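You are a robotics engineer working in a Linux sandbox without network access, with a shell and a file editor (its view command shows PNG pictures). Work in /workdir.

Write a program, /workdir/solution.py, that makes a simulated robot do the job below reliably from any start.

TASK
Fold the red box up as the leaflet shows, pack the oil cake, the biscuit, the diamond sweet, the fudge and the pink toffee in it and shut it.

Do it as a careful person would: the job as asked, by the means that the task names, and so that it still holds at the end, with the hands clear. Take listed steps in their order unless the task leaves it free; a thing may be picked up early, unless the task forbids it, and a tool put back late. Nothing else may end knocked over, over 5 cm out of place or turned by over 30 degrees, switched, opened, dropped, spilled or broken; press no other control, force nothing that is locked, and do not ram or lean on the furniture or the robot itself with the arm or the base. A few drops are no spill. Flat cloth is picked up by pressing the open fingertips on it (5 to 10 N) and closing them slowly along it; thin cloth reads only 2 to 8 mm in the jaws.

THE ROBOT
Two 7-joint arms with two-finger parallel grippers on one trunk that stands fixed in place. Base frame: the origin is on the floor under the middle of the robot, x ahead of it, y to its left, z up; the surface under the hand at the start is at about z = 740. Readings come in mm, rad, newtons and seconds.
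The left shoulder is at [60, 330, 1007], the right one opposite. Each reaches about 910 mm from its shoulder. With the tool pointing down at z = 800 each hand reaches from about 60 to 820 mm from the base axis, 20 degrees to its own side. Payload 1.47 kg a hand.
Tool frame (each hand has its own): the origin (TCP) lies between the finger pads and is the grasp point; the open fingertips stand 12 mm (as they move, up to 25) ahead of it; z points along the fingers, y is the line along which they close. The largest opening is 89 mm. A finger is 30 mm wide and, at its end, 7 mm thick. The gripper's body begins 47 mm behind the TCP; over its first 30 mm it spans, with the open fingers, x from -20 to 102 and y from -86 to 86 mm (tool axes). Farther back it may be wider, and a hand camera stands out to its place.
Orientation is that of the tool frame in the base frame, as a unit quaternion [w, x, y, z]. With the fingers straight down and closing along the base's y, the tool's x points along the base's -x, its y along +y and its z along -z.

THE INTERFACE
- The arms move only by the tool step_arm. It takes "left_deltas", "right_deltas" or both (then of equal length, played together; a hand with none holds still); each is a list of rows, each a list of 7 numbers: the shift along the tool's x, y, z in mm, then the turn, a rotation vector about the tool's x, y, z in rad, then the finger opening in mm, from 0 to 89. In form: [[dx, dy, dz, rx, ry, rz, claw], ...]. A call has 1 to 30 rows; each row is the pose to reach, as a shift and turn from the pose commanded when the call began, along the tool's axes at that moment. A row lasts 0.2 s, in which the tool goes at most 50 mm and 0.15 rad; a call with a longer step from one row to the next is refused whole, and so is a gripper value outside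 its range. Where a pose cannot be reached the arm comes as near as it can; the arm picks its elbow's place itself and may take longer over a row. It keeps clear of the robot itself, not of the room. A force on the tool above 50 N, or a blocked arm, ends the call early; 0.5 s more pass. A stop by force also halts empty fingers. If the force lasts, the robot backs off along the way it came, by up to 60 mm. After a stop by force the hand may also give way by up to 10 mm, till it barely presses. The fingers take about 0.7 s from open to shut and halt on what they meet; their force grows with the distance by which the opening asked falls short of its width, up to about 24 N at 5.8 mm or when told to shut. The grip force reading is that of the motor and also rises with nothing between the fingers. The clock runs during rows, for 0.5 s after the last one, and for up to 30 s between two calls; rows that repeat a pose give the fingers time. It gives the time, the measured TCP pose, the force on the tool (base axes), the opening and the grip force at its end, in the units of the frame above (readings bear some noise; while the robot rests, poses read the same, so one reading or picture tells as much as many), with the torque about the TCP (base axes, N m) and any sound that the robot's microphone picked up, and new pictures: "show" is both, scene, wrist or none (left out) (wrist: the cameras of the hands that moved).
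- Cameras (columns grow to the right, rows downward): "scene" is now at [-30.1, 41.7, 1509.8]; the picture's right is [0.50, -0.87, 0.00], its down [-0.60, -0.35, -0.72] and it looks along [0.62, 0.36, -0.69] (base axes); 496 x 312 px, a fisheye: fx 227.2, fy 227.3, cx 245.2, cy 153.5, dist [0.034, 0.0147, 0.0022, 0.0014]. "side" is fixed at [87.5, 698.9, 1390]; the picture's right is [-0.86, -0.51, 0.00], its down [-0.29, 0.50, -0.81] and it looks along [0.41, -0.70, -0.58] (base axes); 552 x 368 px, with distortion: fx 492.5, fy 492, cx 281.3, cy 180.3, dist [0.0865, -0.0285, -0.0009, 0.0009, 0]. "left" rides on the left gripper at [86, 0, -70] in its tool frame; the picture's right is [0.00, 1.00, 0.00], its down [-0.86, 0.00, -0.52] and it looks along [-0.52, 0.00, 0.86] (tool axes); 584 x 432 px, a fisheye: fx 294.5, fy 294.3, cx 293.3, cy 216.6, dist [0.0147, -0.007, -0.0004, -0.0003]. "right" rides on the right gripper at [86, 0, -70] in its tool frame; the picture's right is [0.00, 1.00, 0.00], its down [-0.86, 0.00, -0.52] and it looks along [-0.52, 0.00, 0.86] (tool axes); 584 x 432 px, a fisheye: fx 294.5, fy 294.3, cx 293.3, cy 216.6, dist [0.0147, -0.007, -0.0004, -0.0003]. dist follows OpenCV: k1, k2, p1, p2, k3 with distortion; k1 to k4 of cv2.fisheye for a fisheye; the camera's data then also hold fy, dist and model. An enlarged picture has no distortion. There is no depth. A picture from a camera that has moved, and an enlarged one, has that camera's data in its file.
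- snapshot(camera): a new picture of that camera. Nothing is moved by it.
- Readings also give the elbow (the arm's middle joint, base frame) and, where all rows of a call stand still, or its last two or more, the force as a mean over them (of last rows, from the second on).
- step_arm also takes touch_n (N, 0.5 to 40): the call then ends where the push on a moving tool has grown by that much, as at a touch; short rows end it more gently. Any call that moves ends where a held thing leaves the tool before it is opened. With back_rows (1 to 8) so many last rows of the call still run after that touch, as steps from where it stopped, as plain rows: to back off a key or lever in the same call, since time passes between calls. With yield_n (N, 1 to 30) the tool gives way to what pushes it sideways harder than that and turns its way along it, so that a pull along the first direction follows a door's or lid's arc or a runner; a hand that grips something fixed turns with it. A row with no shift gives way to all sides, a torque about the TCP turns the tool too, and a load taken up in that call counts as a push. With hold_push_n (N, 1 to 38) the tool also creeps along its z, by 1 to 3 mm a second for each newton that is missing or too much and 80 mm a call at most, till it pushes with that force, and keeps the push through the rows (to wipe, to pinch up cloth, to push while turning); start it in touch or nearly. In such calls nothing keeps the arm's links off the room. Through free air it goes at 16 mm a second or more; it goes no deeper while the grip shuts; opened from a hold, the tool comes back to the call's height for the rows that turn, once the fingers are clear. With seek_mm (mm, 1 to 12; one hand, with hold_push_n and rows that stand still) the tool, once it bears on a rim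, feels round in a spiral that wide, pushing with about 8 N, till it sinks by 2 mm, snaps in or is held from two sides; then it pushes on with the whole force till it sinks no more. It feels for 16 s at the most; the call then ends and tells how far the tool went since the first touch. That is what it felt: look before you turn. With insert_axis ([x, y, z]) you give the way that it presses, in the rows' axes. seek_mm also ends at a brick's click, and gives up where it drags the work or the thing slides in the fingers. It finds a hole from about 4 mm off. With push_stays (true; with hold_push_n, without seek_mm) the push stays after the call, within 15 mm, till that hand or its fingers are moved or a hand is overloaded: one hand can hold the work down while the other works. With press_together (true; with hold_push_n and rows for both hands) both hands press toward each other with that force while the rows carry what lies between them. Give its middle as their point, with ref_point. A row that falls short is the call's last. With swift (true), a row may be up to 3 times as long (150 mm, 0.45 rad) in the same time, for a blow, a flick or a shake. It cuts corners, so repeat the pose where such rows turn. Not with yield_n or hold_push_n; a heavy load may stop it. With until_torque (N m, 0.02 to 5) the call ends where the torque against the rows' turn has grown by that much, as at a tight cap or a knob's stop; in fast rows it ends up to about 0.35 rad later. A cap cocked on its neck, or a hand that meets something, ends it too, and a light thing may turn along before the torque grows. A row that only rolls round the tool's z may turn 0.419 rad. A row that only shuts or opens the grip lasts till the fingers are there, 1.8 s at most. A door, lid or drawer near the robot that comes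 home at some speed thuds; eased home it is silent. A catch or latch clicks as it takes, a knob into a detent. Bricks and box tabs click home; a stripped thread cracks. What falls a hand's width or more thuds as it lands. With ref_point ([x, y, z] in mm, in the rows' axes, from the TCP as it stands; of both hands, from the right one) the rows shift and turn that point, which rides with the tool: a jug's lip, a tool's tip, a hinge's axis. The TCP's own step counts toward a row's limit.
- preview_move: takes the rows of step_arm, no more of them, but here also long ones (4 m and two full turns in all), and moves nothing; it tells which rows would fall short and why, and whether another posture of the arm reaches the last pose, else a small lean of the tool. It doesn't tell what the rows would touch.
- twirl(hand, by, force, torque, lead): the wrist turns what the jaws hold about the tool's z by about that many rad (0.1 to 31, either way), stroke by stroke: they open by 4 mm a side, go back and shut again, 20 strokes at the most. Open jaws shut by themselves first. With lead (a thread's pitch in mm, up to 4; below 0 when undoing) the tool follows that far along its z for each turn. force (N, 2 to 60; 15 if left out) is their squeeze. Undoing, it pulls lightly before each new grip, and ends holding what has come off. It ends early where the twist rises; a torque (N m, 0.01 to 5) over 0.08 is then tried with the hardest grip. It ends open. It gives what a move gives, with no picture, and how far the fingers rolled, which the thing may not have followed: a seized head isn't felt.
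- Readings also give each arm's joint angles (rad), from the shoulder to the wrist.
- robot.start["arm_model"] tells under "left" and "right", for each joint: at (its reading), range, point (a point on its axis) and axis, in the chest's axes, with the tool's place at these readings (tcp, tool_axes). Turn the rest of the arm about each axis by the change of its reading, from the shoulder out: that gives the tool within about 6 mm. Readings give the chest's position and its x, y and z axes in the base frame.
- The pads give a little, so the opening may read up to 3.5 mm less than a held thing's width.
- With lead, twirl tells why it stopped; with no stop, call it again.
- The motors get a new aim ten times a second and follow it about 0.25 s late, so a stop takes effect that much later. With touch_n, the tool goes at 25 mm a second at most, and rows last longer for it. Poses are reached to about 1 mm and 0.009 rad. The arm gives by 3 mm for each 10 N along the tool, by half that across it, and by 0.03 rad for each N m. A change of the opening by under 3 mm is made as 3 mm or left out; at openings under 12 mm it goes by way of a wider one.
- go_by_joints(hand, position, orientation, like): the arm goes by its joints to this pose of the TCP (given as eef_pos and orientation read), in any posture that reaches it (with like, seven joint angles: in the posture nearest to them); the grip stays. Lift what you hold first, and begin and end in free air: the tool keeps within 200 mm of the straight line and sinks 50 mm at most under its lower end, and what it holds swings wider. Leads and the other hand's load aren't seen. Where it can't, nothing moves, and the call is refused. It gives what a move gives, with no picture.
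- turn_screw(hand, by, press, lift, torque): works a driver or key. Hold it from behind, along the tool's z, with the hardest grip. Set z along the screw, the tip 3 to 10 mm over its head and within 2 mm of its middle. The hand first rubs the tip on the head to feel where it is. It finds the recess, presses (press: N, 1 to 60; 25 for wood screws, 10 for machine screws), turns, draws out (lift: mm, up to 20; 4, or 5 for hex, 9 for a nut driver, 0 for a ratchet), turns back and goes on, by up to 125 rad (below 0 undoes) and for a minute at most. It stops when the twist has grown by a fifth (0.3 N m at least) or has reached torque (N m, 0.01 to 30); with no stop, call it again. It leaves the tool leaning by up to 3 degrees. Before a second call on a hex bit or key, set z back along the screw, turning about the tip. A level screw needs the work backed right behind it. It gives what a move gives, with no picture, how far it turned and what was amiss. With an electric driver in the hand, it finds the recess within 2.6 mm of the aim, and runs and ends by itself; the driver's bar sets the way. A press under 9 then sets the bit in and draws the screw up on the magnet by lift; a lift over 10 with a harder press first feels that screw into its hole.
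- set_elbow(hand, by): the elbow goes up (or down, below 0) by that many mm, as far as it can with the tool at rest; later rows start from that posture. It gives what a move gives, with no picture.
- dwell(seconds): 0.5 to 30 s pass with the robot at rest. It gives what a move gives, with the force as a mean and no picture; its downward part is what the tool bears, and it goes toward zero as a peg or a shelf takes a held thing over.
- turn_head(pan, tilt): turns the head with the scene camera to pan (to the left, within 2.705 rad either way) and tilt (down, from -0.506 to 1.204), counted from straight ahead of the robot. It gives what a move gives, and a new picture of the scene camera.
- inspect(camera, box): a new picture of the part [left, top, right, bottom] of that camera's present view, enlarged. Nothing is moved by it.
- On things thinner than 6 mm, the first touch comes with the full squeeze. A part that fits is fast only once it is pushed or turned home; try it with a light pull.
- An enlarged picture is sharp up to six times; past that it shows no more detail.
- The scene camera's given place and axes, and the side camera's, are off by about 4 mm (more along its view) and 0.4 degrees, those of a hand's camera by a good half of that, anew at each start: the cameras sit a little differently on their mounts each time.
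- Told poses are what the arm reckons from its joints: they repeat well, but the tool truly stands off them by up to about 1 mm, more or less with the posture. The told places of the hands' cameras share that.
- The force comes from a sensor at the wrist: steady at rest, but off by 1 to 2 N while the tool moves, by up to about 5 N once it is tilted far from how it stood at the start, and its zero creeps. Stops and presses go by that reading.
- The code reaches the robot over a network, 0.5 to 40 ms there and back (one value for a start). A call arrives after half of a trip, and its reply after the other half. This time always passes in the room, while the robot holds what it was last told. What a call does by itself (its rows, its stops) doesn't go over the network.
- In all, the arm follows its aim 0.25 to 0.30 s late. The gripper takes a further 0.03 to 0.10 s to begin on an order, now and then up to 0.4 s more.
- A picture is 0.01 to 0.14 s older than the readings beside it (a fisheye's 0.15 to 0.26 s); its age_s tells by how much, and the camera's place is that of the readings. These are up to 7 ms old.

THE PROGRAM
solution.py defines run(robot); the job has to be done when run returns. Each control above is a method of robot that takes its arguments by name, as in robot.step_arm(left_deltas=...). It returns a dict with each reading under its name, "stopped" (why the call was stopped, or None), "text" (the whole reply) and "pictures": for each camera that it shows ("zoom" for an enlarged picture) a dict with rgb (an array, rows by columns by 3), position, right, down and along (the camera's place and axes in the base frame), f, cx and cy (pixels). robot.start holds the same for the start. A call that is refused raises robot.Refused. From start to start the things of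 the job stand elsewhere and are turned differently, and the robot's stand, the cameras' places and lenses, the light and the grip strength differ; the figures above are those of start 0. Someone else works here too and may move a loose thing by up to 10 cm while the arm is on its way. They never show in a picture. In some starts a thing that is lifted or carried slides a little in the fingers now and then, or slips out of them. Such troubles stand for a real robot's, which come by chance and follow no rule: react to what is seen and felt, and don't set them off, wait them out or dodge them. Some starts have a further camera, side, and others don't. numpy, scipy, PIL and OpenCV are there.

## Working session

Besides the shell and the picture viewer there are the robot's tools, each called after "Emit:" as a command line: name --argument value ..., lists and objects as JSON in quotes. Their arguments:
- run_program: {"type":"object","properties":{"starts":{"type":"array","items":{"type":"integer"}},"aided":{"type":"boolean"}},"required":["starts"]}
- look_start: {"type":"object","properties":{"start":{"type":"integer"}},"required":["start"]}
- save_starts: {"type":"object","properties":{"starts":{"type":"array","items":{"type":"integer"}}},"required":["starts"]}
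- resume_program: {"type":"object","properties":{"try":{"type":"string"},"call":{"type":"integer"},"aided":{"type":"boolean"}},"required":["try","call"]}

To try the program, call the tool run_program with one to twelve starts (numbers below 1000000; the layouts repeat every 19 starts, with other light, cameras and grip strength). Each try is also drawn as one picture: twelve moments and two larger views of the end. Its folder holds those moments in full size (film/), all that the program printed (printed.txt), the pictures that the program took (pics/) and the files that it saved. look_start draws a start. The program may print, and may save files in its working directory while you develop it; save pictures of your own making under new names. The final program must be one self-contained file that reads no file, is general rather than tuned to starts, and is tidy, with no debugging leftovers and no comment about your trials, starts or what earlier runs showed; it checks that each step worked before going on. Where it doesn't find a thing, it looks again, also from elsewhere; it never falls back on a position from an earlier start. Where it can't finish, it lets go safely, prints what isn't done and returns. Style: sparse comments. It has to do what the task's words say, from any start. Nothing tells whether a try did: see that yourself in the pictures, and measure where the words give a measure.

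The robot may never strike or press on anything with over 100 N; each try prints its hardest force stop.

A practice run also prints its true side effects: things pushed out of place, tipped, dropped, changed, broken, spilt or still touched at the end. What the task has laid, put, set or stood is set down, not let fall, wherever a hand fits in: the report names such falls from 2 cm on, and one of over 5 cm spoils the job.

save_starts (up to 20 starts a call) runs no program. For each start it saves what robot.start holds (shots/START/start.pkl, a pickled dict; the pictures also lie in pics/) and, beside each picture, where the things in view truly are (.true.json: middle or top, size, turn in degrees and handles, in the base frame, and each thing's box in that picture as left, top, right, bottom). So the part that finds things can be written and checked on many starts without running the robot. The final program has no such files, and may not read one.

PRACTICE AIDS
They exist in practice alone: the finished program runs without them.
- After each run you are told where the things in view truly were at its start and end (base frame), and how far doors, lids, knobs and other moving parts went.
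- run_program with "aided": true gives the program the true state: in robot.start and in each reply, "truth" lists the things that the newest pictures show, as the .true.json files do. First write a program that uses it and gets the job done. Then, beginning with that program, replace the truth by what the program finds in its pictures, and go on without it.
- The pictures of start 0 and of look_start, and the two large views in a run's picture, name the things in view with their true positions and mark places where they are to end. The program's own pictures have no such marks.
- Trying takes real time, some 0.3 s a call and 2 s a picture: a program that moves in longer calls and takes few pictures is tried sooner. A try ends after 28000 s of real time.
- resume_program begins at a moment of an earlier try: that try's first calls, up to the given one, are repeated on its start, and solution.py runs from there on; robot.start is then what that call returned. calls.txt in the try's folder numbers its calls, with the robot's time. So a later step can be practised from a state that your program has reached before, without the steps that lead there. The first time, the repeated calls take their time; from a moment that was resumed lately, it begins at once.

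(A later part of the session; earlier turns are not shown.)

View /workdir/runs/002_start0/pics/008_zoom.png

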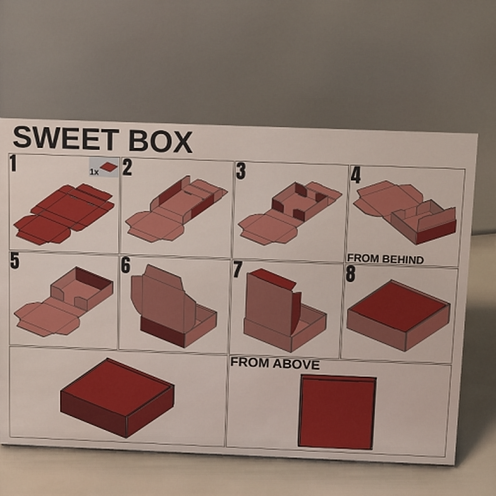

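View /workdir/runs/002_start0/pics/001_right.png

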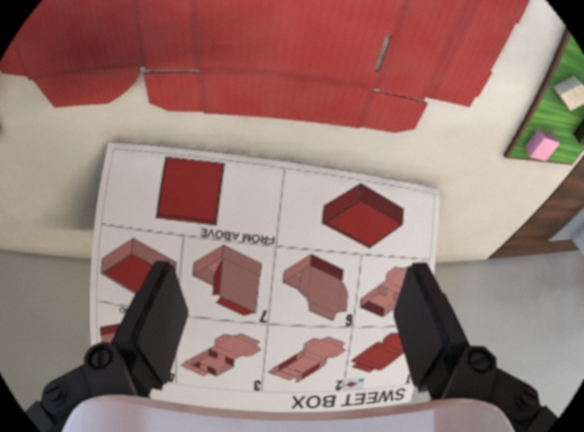

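View /workdir/runs/002_start0/film.png

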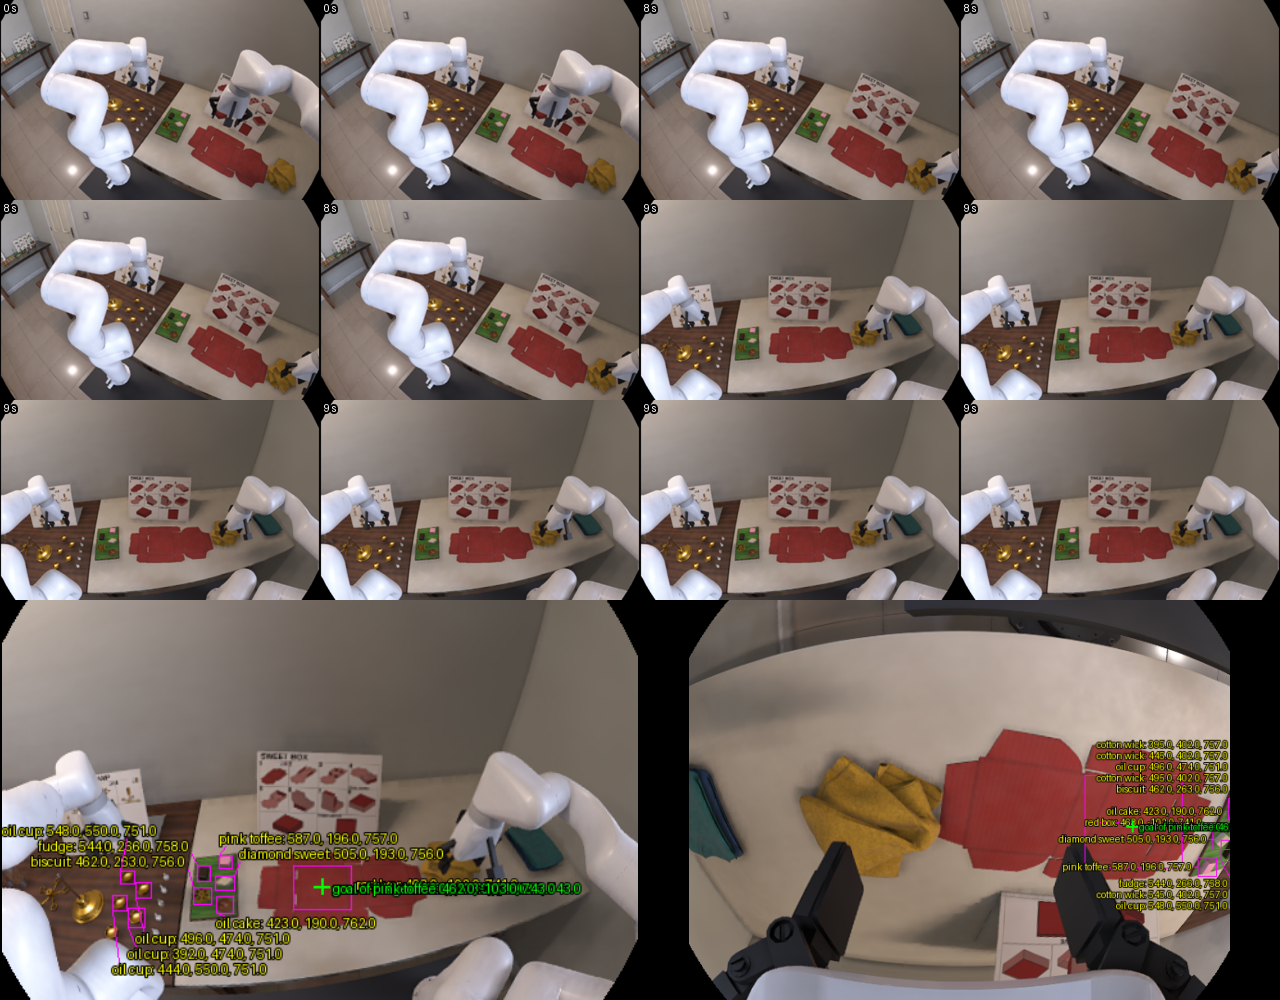

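```bash
cd /workdir; cat > solution.py <<'EOF'
import numpy as np, cv2, pickle
from scipy.spatial.transform import Rotation as Ro
def run(robot):
    s=robot.start
    def pose(r,h):
        q=r[h+'_orientation']; return np.array(r[h+'_eef_pos']), Ro.from_quat([q[1],q[2],q[3],q[0]]).as_matrix()
    def go(r,h,p,R,g=89,show='wrist'):
        p0,R0=pose(r,h)
        d=R0.T@(np.array(p)-p0); w=Ro.from_matrix(R0.T@R).as_rotvec()
        n=int(max(np.linalg.norm(d)/30,np.linalg.norm(w)/0.12))+1
        rows=[list(d*(i+1)/n)+list(w*(i+1)/n)+[g] for i in range(n)]
        rows+= [rows[-1]]*2
        return robot.step_arm(**{h+'_deltas':rows},show=show)
    D=np.array([[-1,0,0],[0,1,0],[0,0,-1.]])
    r=go(s,'right',[520,-110,950],Ro.from_euler('y',-25,degrees=True).as_matrix()@D)
    for y in range(2):
        for x in range(3):
            l=110+x*100; t=240+y*80
            r2=robot.inspect(camera='right',box=[l,t,l+130,t+96])
    for y in (40,-110,-260):
        r=go(r,'right',[440,y,880],Ro.from_euler('y',20,degrees=True).as_matrix()@D,show='both')
        r2=robot.inspect(camera='right',box=[142,0,442,222])
    r=go(r,'right',[440,-110,980],Ro.from_euler('y',20,degrees=True).as_matrix()@D,show='both')
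    r=go(r,'right',[300,-400,1000],D,show='both')
    r=robot.turn_head(pan=-0.15,tilt=0.7)
    for b in ([200,122,250,150],[245,122,295,150],[200,142,250,170],[245,142,295,170]):
        r2=robot.inspect(camera='scene',box=b)
EOF
```

```text
(no output)
```

Emit:
run_program --starts '[0]' --aided true

```text
start 0: the program ran to its end; ended at 16 s after 20 calls; force stops 0; side effects: none; picture: runs/003_start0/film.png
truly, at the start (base frame, mm): red box middle [463.0, -102.0, 741.0], turned 172.0 degrees; oil cake middle [423.0, 190.0, 762.0], turned -88.0 degrees; red box inside top [462.0, -103.0, 743.0], turned 172.0 degrees; biscuit middle [462.0, 263.0, 756.0], turned -88.0 degrees; diamond sweet middle [505.0, 193.0, 756.0], turned -80.0 degrees; fudge middle [544.0, 266.0, 758.0], turned -4.0 degrees; pink toffee middle [587.0, 196.0, 757.0], turned -95.0 degrees; cotton wick middle [495.0, 402.0, 757.0], turned 90.0 degrees; oil cup middle [496.0, 474.0, 751.0], turned 90.0 degrees; cotton wick middle [445.0, 402.0, 757.0], turned 90.0 degrees; cotton wick middle [545.0, 402.0, 757.0], turned 90.0 degrees; cotton wick middle [395.0, 402.0, 757.0], turned 90.0 degrees; oil cup middle [392.0, 474.0, 751.0], turned 90.0 degrees; oil cup middle [444.0, 550.0, 751.0], turned 90.0 degrees; cotton wick middle [345.0, 402.0, 757.0], turned 90.0 degrees; oil cup middle [548.0, 550.0, 751.0], turned 90.0 degrees
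truly, at the end (base frame, mm): red box middle [463.0, -102.0, 741.0], turned 172.0 degrees; oil cake middle [423.0, 190.0, 762.0], turned -88.0 degrees; red box inside top [462.0, -103.0, 743.0], turned 172.0 degrees; biscuit middle [462.0, 263.0, 756.0], turned -88.0 degrees; diamond sweet middle [505.0, 193.0, 756.0], turned -80.0 degrees; fudge middle [544.0, 266.0, 758.0], turned -4.0 degrees; pink toffee middle [587.0, 196.0, 757.0], turned -95.0 degrees; cotton wick middle [495.0, 402.0, 757.0], turned 90.0 degrees; oil cup middle [496.0, 474.0, 751.0], turned 90.0 degrees; cotton wick middle [445.0, 402.0, 757.0], turned 90.0 degrees; cotton wick middle [545.0, 402.0, 757.0], turned 90.0 degrees; cotton wick middle [395.0, 402.0, 757.0], turned 90.0 degrees; oil cup middle [392.0, 474.0, 751.0], turned 90.0 degrees; oil cup middle [444.0, 550.0, 751.0], turned 90.0 degrees; cotton wick middle [345.0, 402.0, 757.0], turned 90.0 degrees; oil cup middle [548.0, 550.0, 751.0], turned 90.0 degrees
truly, parts that move: red box left side turns from 90 (shut) to 0 (open) degrees: -0 at the start, -0 to -0 on the way, -0 at the end; red box left back ear turns from 90 (shut) to 0 (open) degrees: 0 at the start, 0 to 0 on the way, 0 at the end; red box left front ear turns from 90 (shut) to 0 (open) degrees: -0 at the start, -0 to -0 on the way, -0 at the end; red box back wall turns from 90 (shut) to 0 (open) degrees: -0 at the start, -0 to -0 on the way, -0 at the end; red box front wall turns from 90 (shut) to 0 (open) degrees: -0 at the start, -0 to -0 on the way, -0 at the end; red box wall top turns from 90 (shut) to 0 (open) degrees: 0 at the start, 0 to 0 on the way, 0 at the end; red box inner wall turns from 90 (shut) to 0 (open) degrees: 0 at the start, 0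 to 0 on the way, 0 at the end; red box right front ear turns from 90 (shut) to 0 (open) degrees: -0 at the start, -0 to -0 on the way, -0 at the end
```

```bash
cd /workdir; ls runs/003_start0/pics | grep png; python3 -c "
import cv2,numpy as np,glob
P='runs/003_start0/pics/'
ims=[cv2.imread(P+f'{i:03d}_zoom.png') for i in range(17,21)]
print([i.shape for i in ims])
g=np.vstack([np.hstack(ims[:2]),np.hstack(ims[2:])])
cv2.imwrite('v/a.png',cv2.resize(g,None,fx=1.8,fy=1.8,interpolation=cv2.INTER_CUBIC))
ims=[cv2.imread(P+f'{i:03d}_zoom.png') for i in range(2,8)]
g=np.vstack([np.hstack(ims[:3]),np.hstack(ims[3:])])
cv2.imwrite('v/b.png',g[::-1,::-1])
"
```

```text
000_left.png
000_right.png
000_scene.png
000_side.png
001_right.png
002_zoom.png
003_zoom.png
004_zoom.png
005_zoom.png
006_zoom.png
007_zoom.png
008_right.png
008_scene.png
009_zoom.png
010_right.png
010_scene.png
011_zoom.png
012_right.png
012_scene.png
013_zoom.png
014_right.png
014_scene.png
015_right.png
015_scene.png
016_scene.png
017_zoom.png
018_zoom.png
019_zoom.png
020_zoom.png
[(496, 496, 3), (496, 496, 3), (496, 496, 3), (496, 496, 3)]
```

View /workdir/v/a.png

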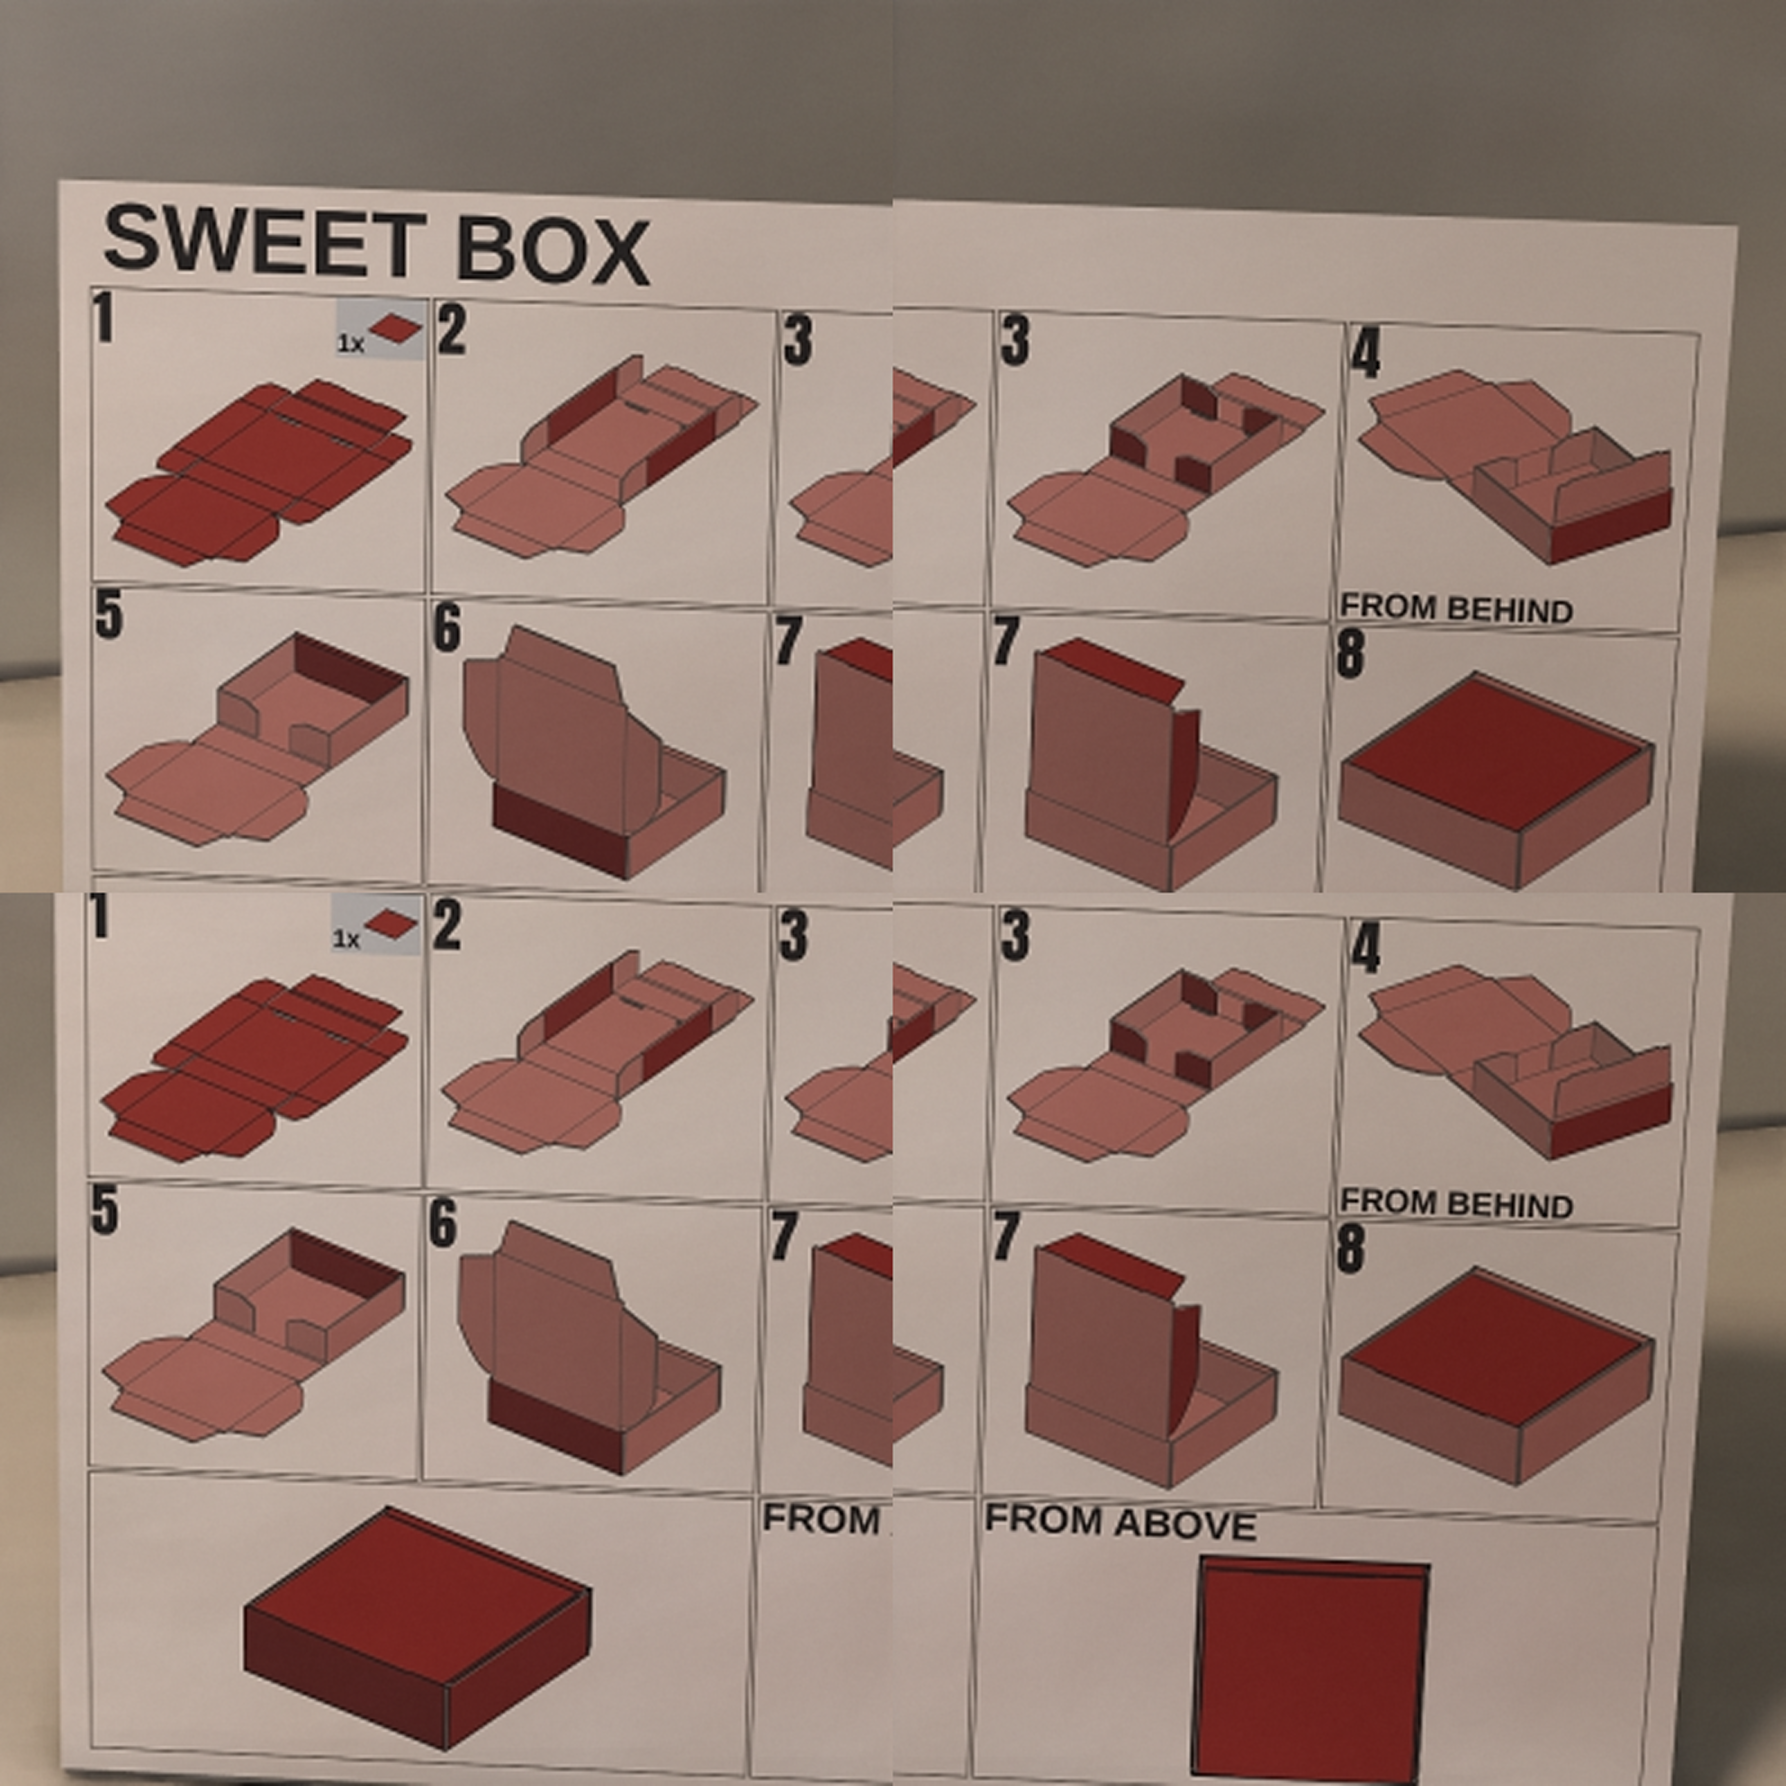

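```bash
cd /workdir; cat > util.py <<'EOF'
import numpy as np, cv2, json
def load(path):
    d=json.load(open(path+'.json')); d['rgb']=cv2.imread(path+'.png')[:,:,::-1].copy()
    for k in ('position','right','down','along'): d[k]=np.array(d[k],float)
    return d
def project(c,P):
    P=np.asarray(P,float); Q=(P-c['position'])@np.array([c['right'],c['down'],c['along']]).T
    x,y,z=Q[...,0],Q[...,1],Q[...,2]
    if c.get('model')=='fisheye':
        r=np.hypot(x,y)+1e-9; t=np.arctan2(r,z); k=c['dist']
        td=t*(1+k[0]*t**2+k[1]*t**4+k[2]*t**6+k[3]*t**8); u=x/r*td; v=y/r*td
    else:
        u=x/z; v=y/z
        if 'dist' in c:
            k1,k2,p1,p2,k3=c['dist']; r2=u*u+v*v; g=1+k1*r2+k2*r2**2+k3*r2**3
            u,v=u*g+2*p1*u*v+p2*(r2+2*u*u), v*g+p1*(r2+2*v*v)+2*p2*u*v
    return np.stack([c['f']*u+c['cx'],c.get('fy',c['f'])*v+c['cy']],-1)
def ortho(c,ctr,yaw,xr,yr,s=3,z=742):
    xs=np.arange(xr[0],xr[1],1/s); ys=np.arange(yr[1],yr[0],-1/s)
    X,Y=np.meshgrid(xs,ys); a=np.radians(yaw)
    P=np.stack([ctr[0]+X*np.cos(a)-Y*np.sin(a),ctr[1]+X*np.sin(a)+Y*np.cos(a),X*0+z],-1)
    uv=project(c,P).astype(np.float32)
    return cv2.remap(c['rgb'],uv[...,0],uv[...,1],cv2.INTER_CUBIC)
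EOF
python3 -c "
from util import *
P='runs/003_start0/pics/'
ims=[]
for n in ['014_right','008_right','012_right']:
    c=load(P+n); im=ortho(c,(463,-102),172.4,(-150,150),(-210,350),s=2.4)
    for x in range(-150,150,50): 
        cv2.putText(im,str(x),(int((x+150)*2.4),12),0,0.4,(0,0,255),1); cv2.line(im,(int((x+150)*2.4),0),(int((x+150)*2.4),25),(0,0,255),1)
    for y in range(-200,350,50): 
        cv2.putText(im,str(y),(0,int((350-y)*2.4)),0,0.4,(0,0,255),1); cv2.line(im,(0,int((350-y)*2.4)),(35,int((350-y)*2.4)),(0,0,255),1)
    ims.append(im)
cv2.imwrite('v/a.png',np.hstack(ims)[:,:,::-1])
"
```

```text
(no output)
```

View /workdir/v/a.png

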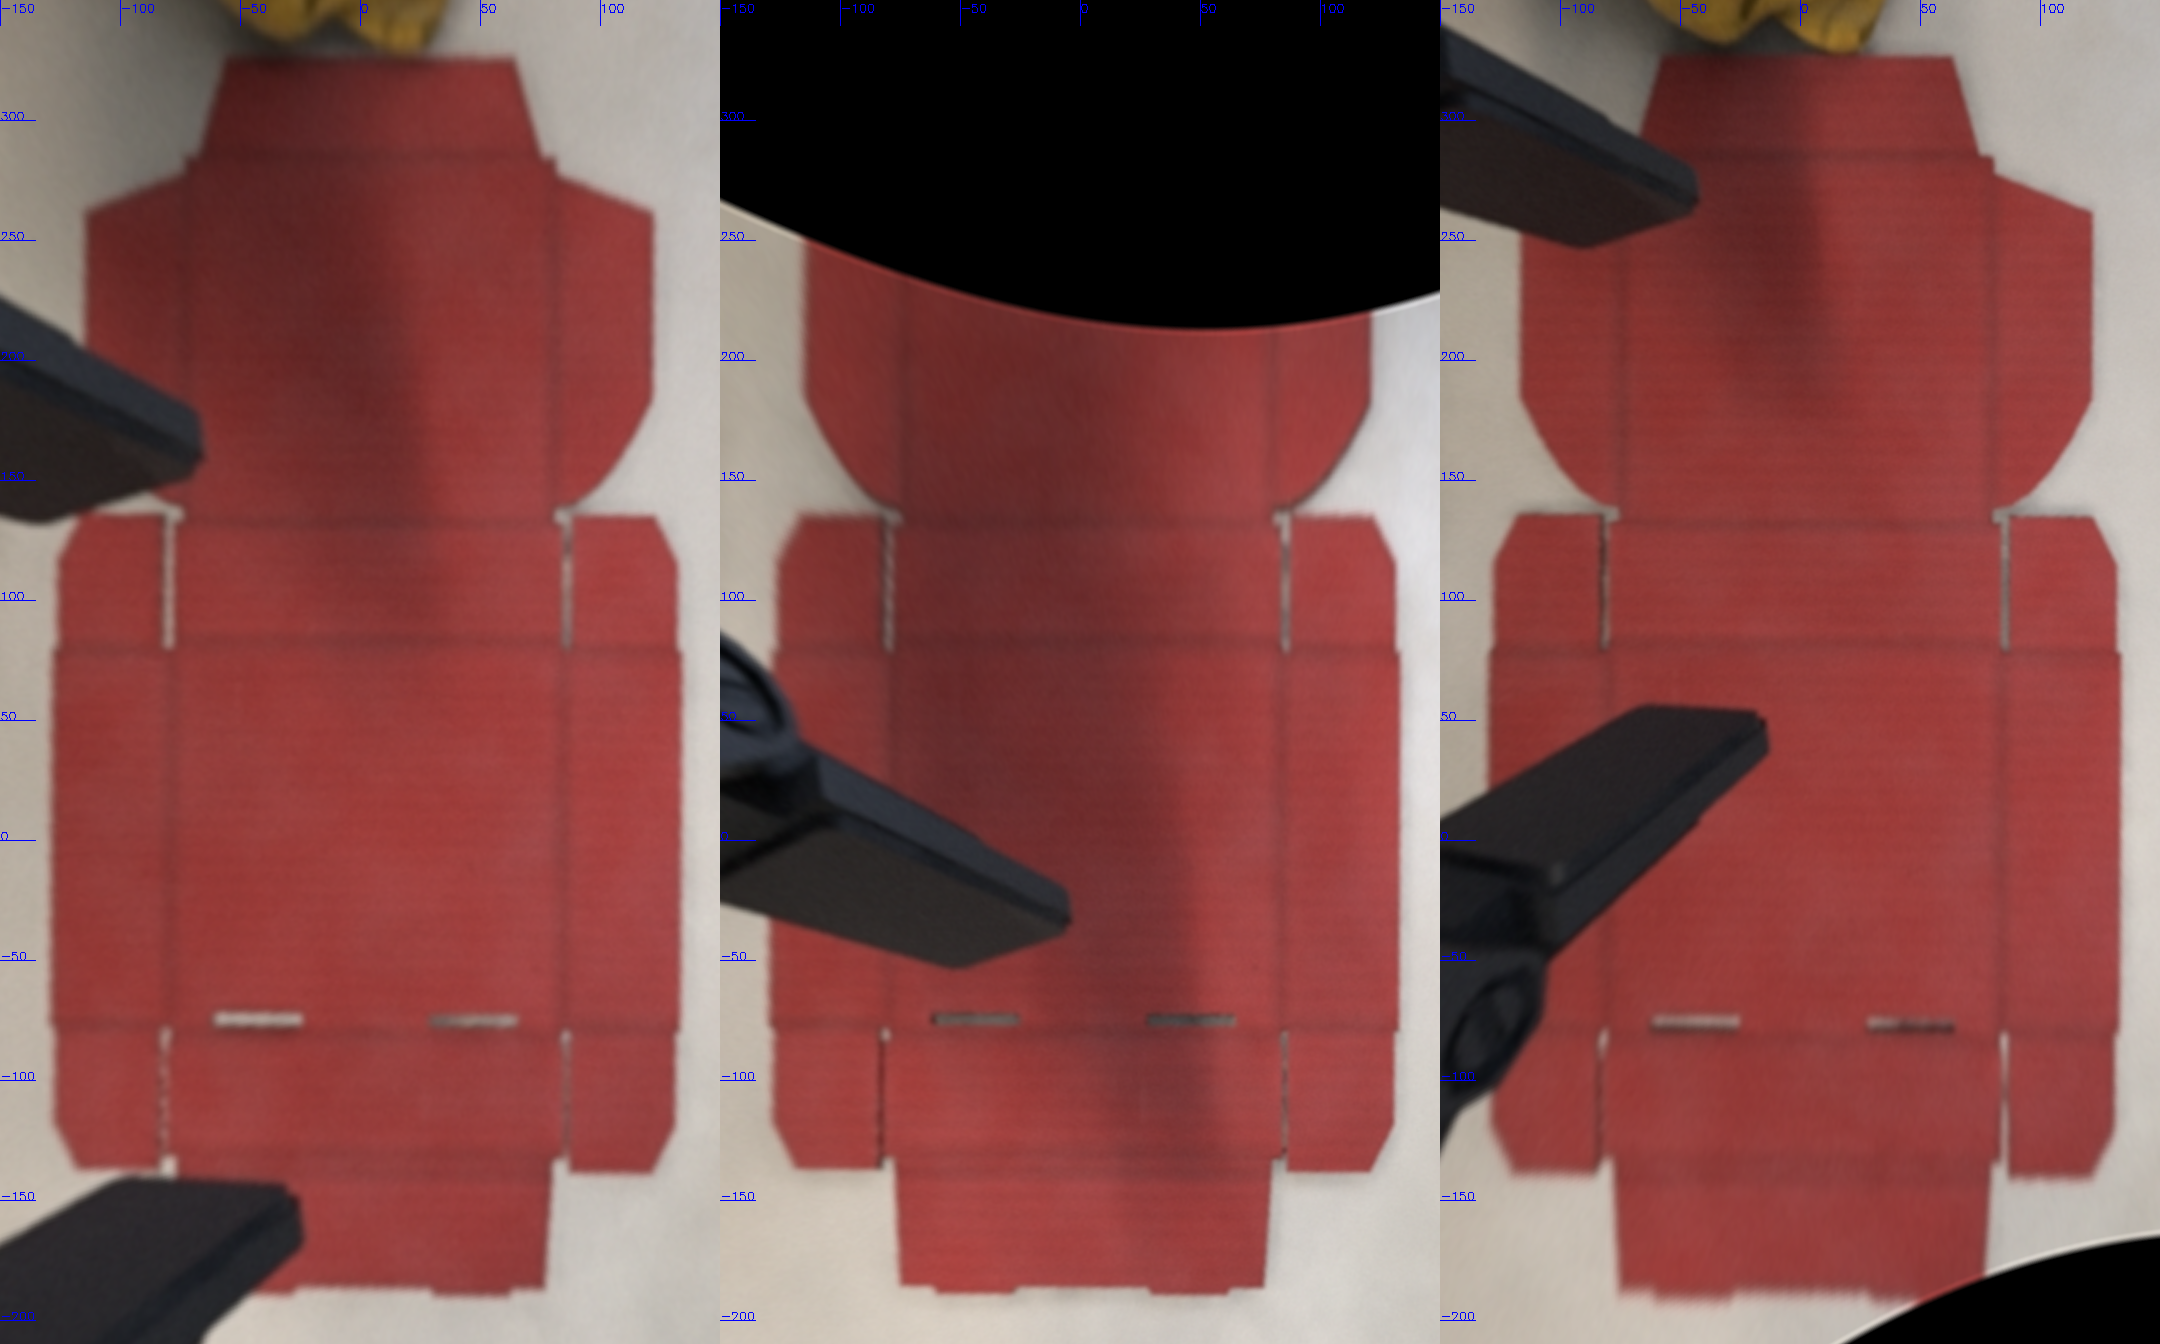

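```bash
cd /workdir; mkdir -p dev; cat > dev/lib.py <<'EOF'
import numpy as np, cv2, pickle, time
from scipy.spatial.transform import Rotation as Ro
np.set_printoptions(suppress=True, linewidth=200, precision=2)
D = np.array([[-1, 0, 0], [0, 1, 0], [0, 0, -1.]])
def rx(a): return Ro.from_euler('x', a, degrees=True).as_matrix()
def ry(a): return Ro.from_euler('y', a, degrees=True).as_matrix()
def rz(a): return Ro.from_euler('z', a, degrees=True).as_matrix()
def V(*a): return np.array(a, float)
class Bot:
    def __init__(s, robot):
        s.rb = robot; s.r = robot.start; s.cmd = {}; s.g = {}; s.n = 0; s.T = {}
        for h in ('left', 'right'):
            s.sync(h); s.g[h] = min(89, s.r[h + '_gripper_width'])
        s.note(s.r)
    def note(s, r):
        if 'left_eef_pos' in r: s.r = r
        for t in r.get('truth') or []: s.T[t['name']] = t
        s.seen = [t['name'] for t in r.get('truth') or []]
        return r
    def call(s, name, **k):
        s.n += 1
        return s.note(getattr(s.rb, name)(**k))
    def pose(s, h):
        q = s.r[h + '_orientation']
        return np.array(s.r[h + '_eef_pos'], float), Ro.from_quat([q[1], q[2], q[3], q[0]]).as_matrix()
    def sync(s, h): s.cmd[h] = s.pose(h)
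    def F(s, h): return np.array(s.r.get(h + '_mean force', s.r[h + '_force']))
    def rows(s, h, path):
        p0, R0 = s.cmd[h]
        return [[float(v) for v in np.r_[R0.T @ (p - p0), Ro.from_matrix(R0.T @ R).as_rotvec(), g]] for p, R, g in path]
    def line(s, a, b, step=35, turn=0.12, n=None):
        w = Ro.from_matrix(a[1].T @ b[1]).as_rotvec()
        n = n or int(max(np.linalg.norm(b[0] - a[0]) / step, np.linalg.norm(w) / turn)) + 1
        return [(a[0] + (b[0] - a[0]) * t, a[1] @ Ro.from_rotvec(w * t).as_matrix(), b[2]) for t in np.arange(1, n + 1) / n]
    def play(s, paths, show='none', **k):
        n = max(len(p) for p in paths.values())
        paths = {h: list(p) + [p[-1]] * (n - len(p)) for h, p in paths.items()}
        m = -(-n // 30); size = -(-n // m)
        for i in range(0, n, size):
            part = {h: p[i:i + size] for h, p in paths.items()}
            kw = {h + '_deltas': s.rows(h, p) for h, p in part.items()}
            if show != 'none' and i + size >= n: kw['show'] = show
            r = s.call('step_arm', **kw, **k)
            for h, p in part.items():
                s.cmd[h] = p[-1][:2]; s.g[h] = p[-1][2]
            if r['stopped'] or 'hold_push_n' in k:
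                for h in part: s.sync(h)
                if r['stopped']:
                    print('   stopped:', r['stopped']); break
        return r
    def go(s, h, p=None, R=None, g=None, step=35, turn=0.12, hold=0, **k):
        b = (s.cmd[h][0] if p is None else np.array(p, float), s.cmd[h][1] if R is None else R, s.g[h] if g is None else g)
        path = s.line(s.cmd[h], b, step, turn)
        return s.play({h: path + [path[-1]] * hold}, **k)
    def say(s, tag='', hs=('left', 'right')):
        print(f"[{s.n}] t={s.r['time']} {tag}", *[f"| {h[0]} p={s.pose(h)[0]} e={s.pose(h)[0]-s.cmd[h][0]} F={s.F(h)} w={s.r[h+'_gripper_width']} gf={s.r[h+'_grasp_force']}" for h in hs])
    def angles(s):
        b = s.T.get('red box', {})
        print('      box', b.get('centre'), b.get('yaw'), b.get('tilt'), {n[8:]: t['now'] for n, t in s.T.items() if 'now' in t and n in s.seen})
def project(c, P):
    P = np.asarray(P, float); Q = (P - c['position']) @ np.array([c['right'], c['down'], c['along']]).T
    x, y, z = Q[..., 0], Q[..., 1], Q[..., 2]
    if c.get('model') == 'fisheye':
        r = np.hypot(x, y) + 1e-9; t = np.arctan2(r, z); k = c['dist']
        td = t * (1 + k[0] * t**2 + k[1] * t**4 + k[2] * t**6 + k[3] * t**8); u = x / r * td; v = y / r * td
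    else:
        u = x / z; v = y / z
        if 'dist' in c:
            k1, k2, p1, p2, k3 = c['dist']; r2 = u * u + v * v; g = 1 + k1 * r2 + k2 * r2**2 + k3 * r2**3
            u, v = u * g + 2 * p1 * u * v + p2 * (r2 + 2 * u * u), v * g + p1 * (r2 + 2 * v * v) + 2 * p2 * u * v
    return np.stack([c['f'] * u + c['cx'], c.get('fy', c['f']) * v + c['cy']], -1)
def zoom(b, cam, P, half):
    c = b.rb.start['pictures'].get(cam)
    if cam in ('left', 'right'):
        p, R = b.pose(cam); c = dict(c, position=p + R @ V(86, 0, -70), right=R @ V(0, 1, 0), down=R @ V(-.857, 0, -.516), along=R @ V(-.516, 0, .857))
    elif cam == 'scene' and hasattr(b, 'scene'): c = b.scene
    u, v = project(c, P)
    return b.call('inspect', camera=cam, box=[int(u - half), int(v - half), int(u + half), int(v + half)])
EOF
cat > mk.sh <<'EOF'
#!/bin/bash
cat dev/lib.py "$@" > solution.py; python3 -m py_compile solution.py
EOF
chmod +x mk.sh
cat > dev/e1.py <<'EOF'
def run(robot):
    b = Bot(robot); t0=time.time()
    b.go('right', V(400, -330, 850), D); b.say('above')
    for g in (89, 70, 50, 30, 15, 0):
        b.go('right', V(400, -330, 775), D, g=g, hold=4); b.say(f'g={g}', ['right'])
        r = b.go('right', V(400, -330, 745), step=2, touch_n=3)
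        b.say('touch', ['right'])
        if g == 89: print(r['text'])
        b.play({'right': [b.cmd['right'] + (g,)] * 3}); b.say('still', ['right'])
        b.go('right', b.cmd['right'][0] + V(0, 0, 10), hold=2); b.say('up 10', ['right'])
        b.sync('right')
    print(time.time()-t0)
    b.go('right', V(420, -100, 900), D, g=40)
    b.go('left', V(420, 130, 900), rz(-90) @ ry(-60) @ D); b.say()
    b.call('snapshot', camera='left')
    zoom(b, 'left', V(420, -100, 920), 60)
    b.go('right', V(420, -100, 900), rz(90)@D, g=40); b.say()
    b.call('snapshot', camera='left')
    zoom(b, 'left', V(420, -100, 920), 60)
    b.go('right', g=0,hold=3)
    b.call('snapshot', camera='left')
    zoom(b, 'left', V(420, -100, 900), 40)
    b.go('right', g=89,hold=3)
    b.call('snapshot', camera='left')
    print(time.time()-t0)
EOF
./mk.sh dev/e1.py
```

```text
(no output)
```

Emit:
run_program --starts '[1]' --aided true

```text
start 1: the program ran to its end; ended at 53 s after 37 calls; force stops 0; side effects: none; picture: runs/004_start1/film.png
truly, at the start (base frame, mm): red box middle [466.0, -104.0, 741.0], turned -91.0 degrees; oil cake middle [642.0, 264.0, 762.0], turned 102.0 degrees; red box inside top [468.0, -104.0, 743.0], turned -91.0 degrees; biscuit middle [617.0, 185.0, 756.0], turned 102.0 degrees; diamond sweet middle [562.0, 247.0, 756.0], turned 110.0 degrees; fudge middle [536.0, 168.0, 758.0], turned -174.0 degrees; pink toffee middle [482.0, 230.0, 757.0], turned 95.0 degrees; red box back wall middle [573.0, -106.0, 741.0], turned to -0.0 degrees (shut 90.0, open 0.0); red box left back ear middle [574.0, 1.0, 741.0], turned to 0.0 degrees (shut 90.0, open 0.0); red box left side middle [468.0, 3.0, 741.0], turned to -0.0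 degrees (shut 90.0, open 0.0); cotton wick middle [445.0, 352.0, 757.0], turned 90.0 degrees; cotton wick middle [395.0, 352.0, 757.0], turned 90.0 degrees; cotton wick middle [495.0, 352.0, 757.0], turned 90.0 degrees; red box right back ear middle [570.0, -212.0, 741.0], turned to 0.0 degrees (shut 90.0, open 0.0); red box right side middle [464.0, -210.0, 741.0], turned to -0.0 degrees (shut 90.0, open 0.0); red box lid middle [674.0, -108.0, 741.0], turned to 0.0 degrees (shut 90.0, open 0.0)
truly, at the end (base frame, mm): red box middle [466.0, -104.0, 741.0], turned -91.0 degrees; oil cake middle [642.0, 264.0, 762.0], turned 102.0 degrees; red box inside top [468.0, -104.0, 743.0], turned -91.0 degrees; biscuit middle [617.0, 185.0, 756.0], turned 102.0 degrees; diamond sweet middle [562.0, 247.0, 756.0], turned 110.0 degrees; fudge middle [536.0, 168.0, 758.0], turned -174.0 degrees; pink toffee middle [482.0, 230.0, 757.0], turned 95.0 degrees; red box front wall middle [359.0, -102.0, 741.0], turned to -0.0 degrees (shut 90.0, open 0.0); red box wall top middle [331.0, -101.0, 741.0], turned to -0.0 degrees (shut 90.0, open 0.0); red box left side middle [468.0, 3.0, 741.0], turned to -0.0 degrees (shut 90.0, open 0.0); red box inner wall middle [303.0, -101.0, 741.0], turned to 0.0 degrees (shut 90.0, open 0.0); red box right side middle [464.0, -210.0, 741.0], turned to -0.0 degrees (shut 90.0, open 0.0); red box left front ear middle [360.0, 5.0, 741.0], turned to -0.0 degrees (shut 90.0, open 0.0); red box right front ear middle [356.0, -208.0, 741.0], turned to -0.0 degrees (shut 90.0, open 0.0); red box back wall middle [573.0, -106.0, 741.0], turned to -0.0 degrees (shut 90.0, open 0.0); red box left back ear middle [574.0, 1.0, 741.0], turned to 0.0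 degrees (shut 90.0, open 0.0)
truly, parts that move: red box back wall turns from 90 (shut) to 0 (open) degrees: -0 at the start, -0 to -0 on the way, -0 at the end; red box left back ear turns from 90 (shut) to 0 (open) degrees: 0 at the start, 0 to 0 on the way, 0 at the end; red box left side turns from 90 (shut) to 0 (open) degrees: -0 at the start, -0 to -0 on the way, -0 at the end; red box right back ear turns from 90 (shut) to 0 (open) degrees: 0 at the start, 0 to 0 on the way, 0 at the end; red box right side turns from 90 (shut) to 0 (open) degrees: -0 at the start, -0 to -0 on the way, -0 at the end; red box lid turns from 90 (shut) to 0 (open) degrees: 0 at the start, 0 to 0 on the way, 0 at the end; red box right front ear turns from 90 (shut) to 0 (open) degrees: -0 at the start, -0 to -0 on the way, -0 at the end; red box front wall turns from 90 (shut) to 0 (open) degrees: -0 at the start, -0 to -0 on the way, -0 at the end
 in row 8 (right hand): the force on the tool changed by as much as was asked; the commanded pose now lies on the row's line, as far along as the tool got
[11] t=20.8 touch | r p=[ 400.5 -330.8  762.8] e=[0. 0. 0.] F=[ 0.1 -0.2  0.8] w=50.0 gf=0.1
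[12] t=21.9 still | r p=[ 400.4 -330.8  762.8] e=[-0.1  0.   0. ] F=[ 0.4  -0.16  0.55] w=50.0 gf=0.1
[13] t=23.0 up 10 | r p=[ 399.8 -330.5  772.9] e=[-0.7  0.3  0.1] F=[ 0.12  0.38 -0.01] w=50.0 gf=0.1
[14] t=24.6 g=30 | r p=[ 400.5 -329.5  775.2] e=[0.5 0.5 0.2] F=[ 0.21  0.32 -0.03] w=29.9 gf=0.1
   stopped: stopped in row 8 (right hand): the force on the tool changed by as much as was asked; the commanded pose now lies on the row's line, as far along as the tool got
[15] t=26.6 touch | r p=[ 400.6 -330.1  765.2] e=[0. 0. 0.] F=[0.3 0.  0.3] w=29.9 gf=0.1
[16] t=27.8 still | r p=[ 400.6 -330.1  765.2] e=[0. 0. 0.] F=[ 0.2  -0.16  0.36] w=29.9 gf=0.1
[17] t=28.9 up 10 | r p=[ 400.3 -330.2  774.7] e=[-0.3 -0.1 -0.5] F=[0.14 0.27 0.07] w=29.9 gf=0.1
[18] t=30.4 g=15 | r p=[ 400.4 -330.2  774.7] e=[ 0.4 -0.2 -0.3] F=[ 0.29  0.36 -0.18] w=14.8 gf=0.1
   stopped: stopped in row 7 (right hand): the force on the tool changed by as much as was asked; the commanded pose now lies on the row's line, as far along as the tool got
[19] t=32.4 touch | r p=[ 400.1 -329.6  765.1] e=[0. 0. 0.] F=[0.2 0.2 0.4] w=14.8 gf=0.1
[20] t=33.5 still | r p=[ 400.1 -329.6  765.1] e=[0. 0. 0.] F=[0.23 0.35 0.5 ] w=14.8 gf=0.0
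[21] t=34.7 up 10 | r p=[ 400.  -329.4  775.4] e=[-0.1  0.2  0.3] F=[0.13 0.22 0.12] w=14.8 gf=0.0
[22] t=36.2 g=0 | r p=[ 399.9 -329.7  774.8] e=[-0.1  0.3 -0.2] F=[ 0.22  0.21 -0.07] w=0.0 gf=22.7
   stopped: stopped in row 8 (right hand): the force on the tool changed by as much as was asked; the commanded pose now lies on the row's line, as far along as the tool got
[23] t=38.4 touch | r p=[ 400.2 -329.9  764.7] e=[0. 0. 0.] F=[-0.5  0.2  1.2] w=0.0 gf=22.5
[24] t=39.5 still | r p=[ 400.2 -329.9  764.7] e=[0. 0. 0.] F=[0.15 0.34 0.03] w=0.0 gf=22.5
[25] t=40.6 up 10 | r p=[ 400.  -330.1  773.8] e=[-0.2 -0.2 -0.9] F=[-0.13  0.08  0.08] w=0.0 gf=23.5
47.869282245635986
[27] t=45.5  | l p=[426.1 177.9 947.9] e=[ 6.1 47.9 47.9] F=[0.4 0.  0.4] w=88.9 gf=0.2 | r p=[421.3 -99.8 901. ] e=[1.3 0.2 1. ] F=[ 0.5  0.3 -0.2] w=40.0 gf=0.0
[30] t=49.1  | l p=[425.5 179.2 948.1] e=[ 5.5 49.2 48.1] F=[ 0.1 -0.4  0.3] w=88.9 gf=0.0 | r p=[ 421.1 -100.1  899.9] e=[ 1.1 -0.1 -0.1] F=[ 0.4  0.2 -0.4] w=40.0 gf=0.0
73.64346599578857
```

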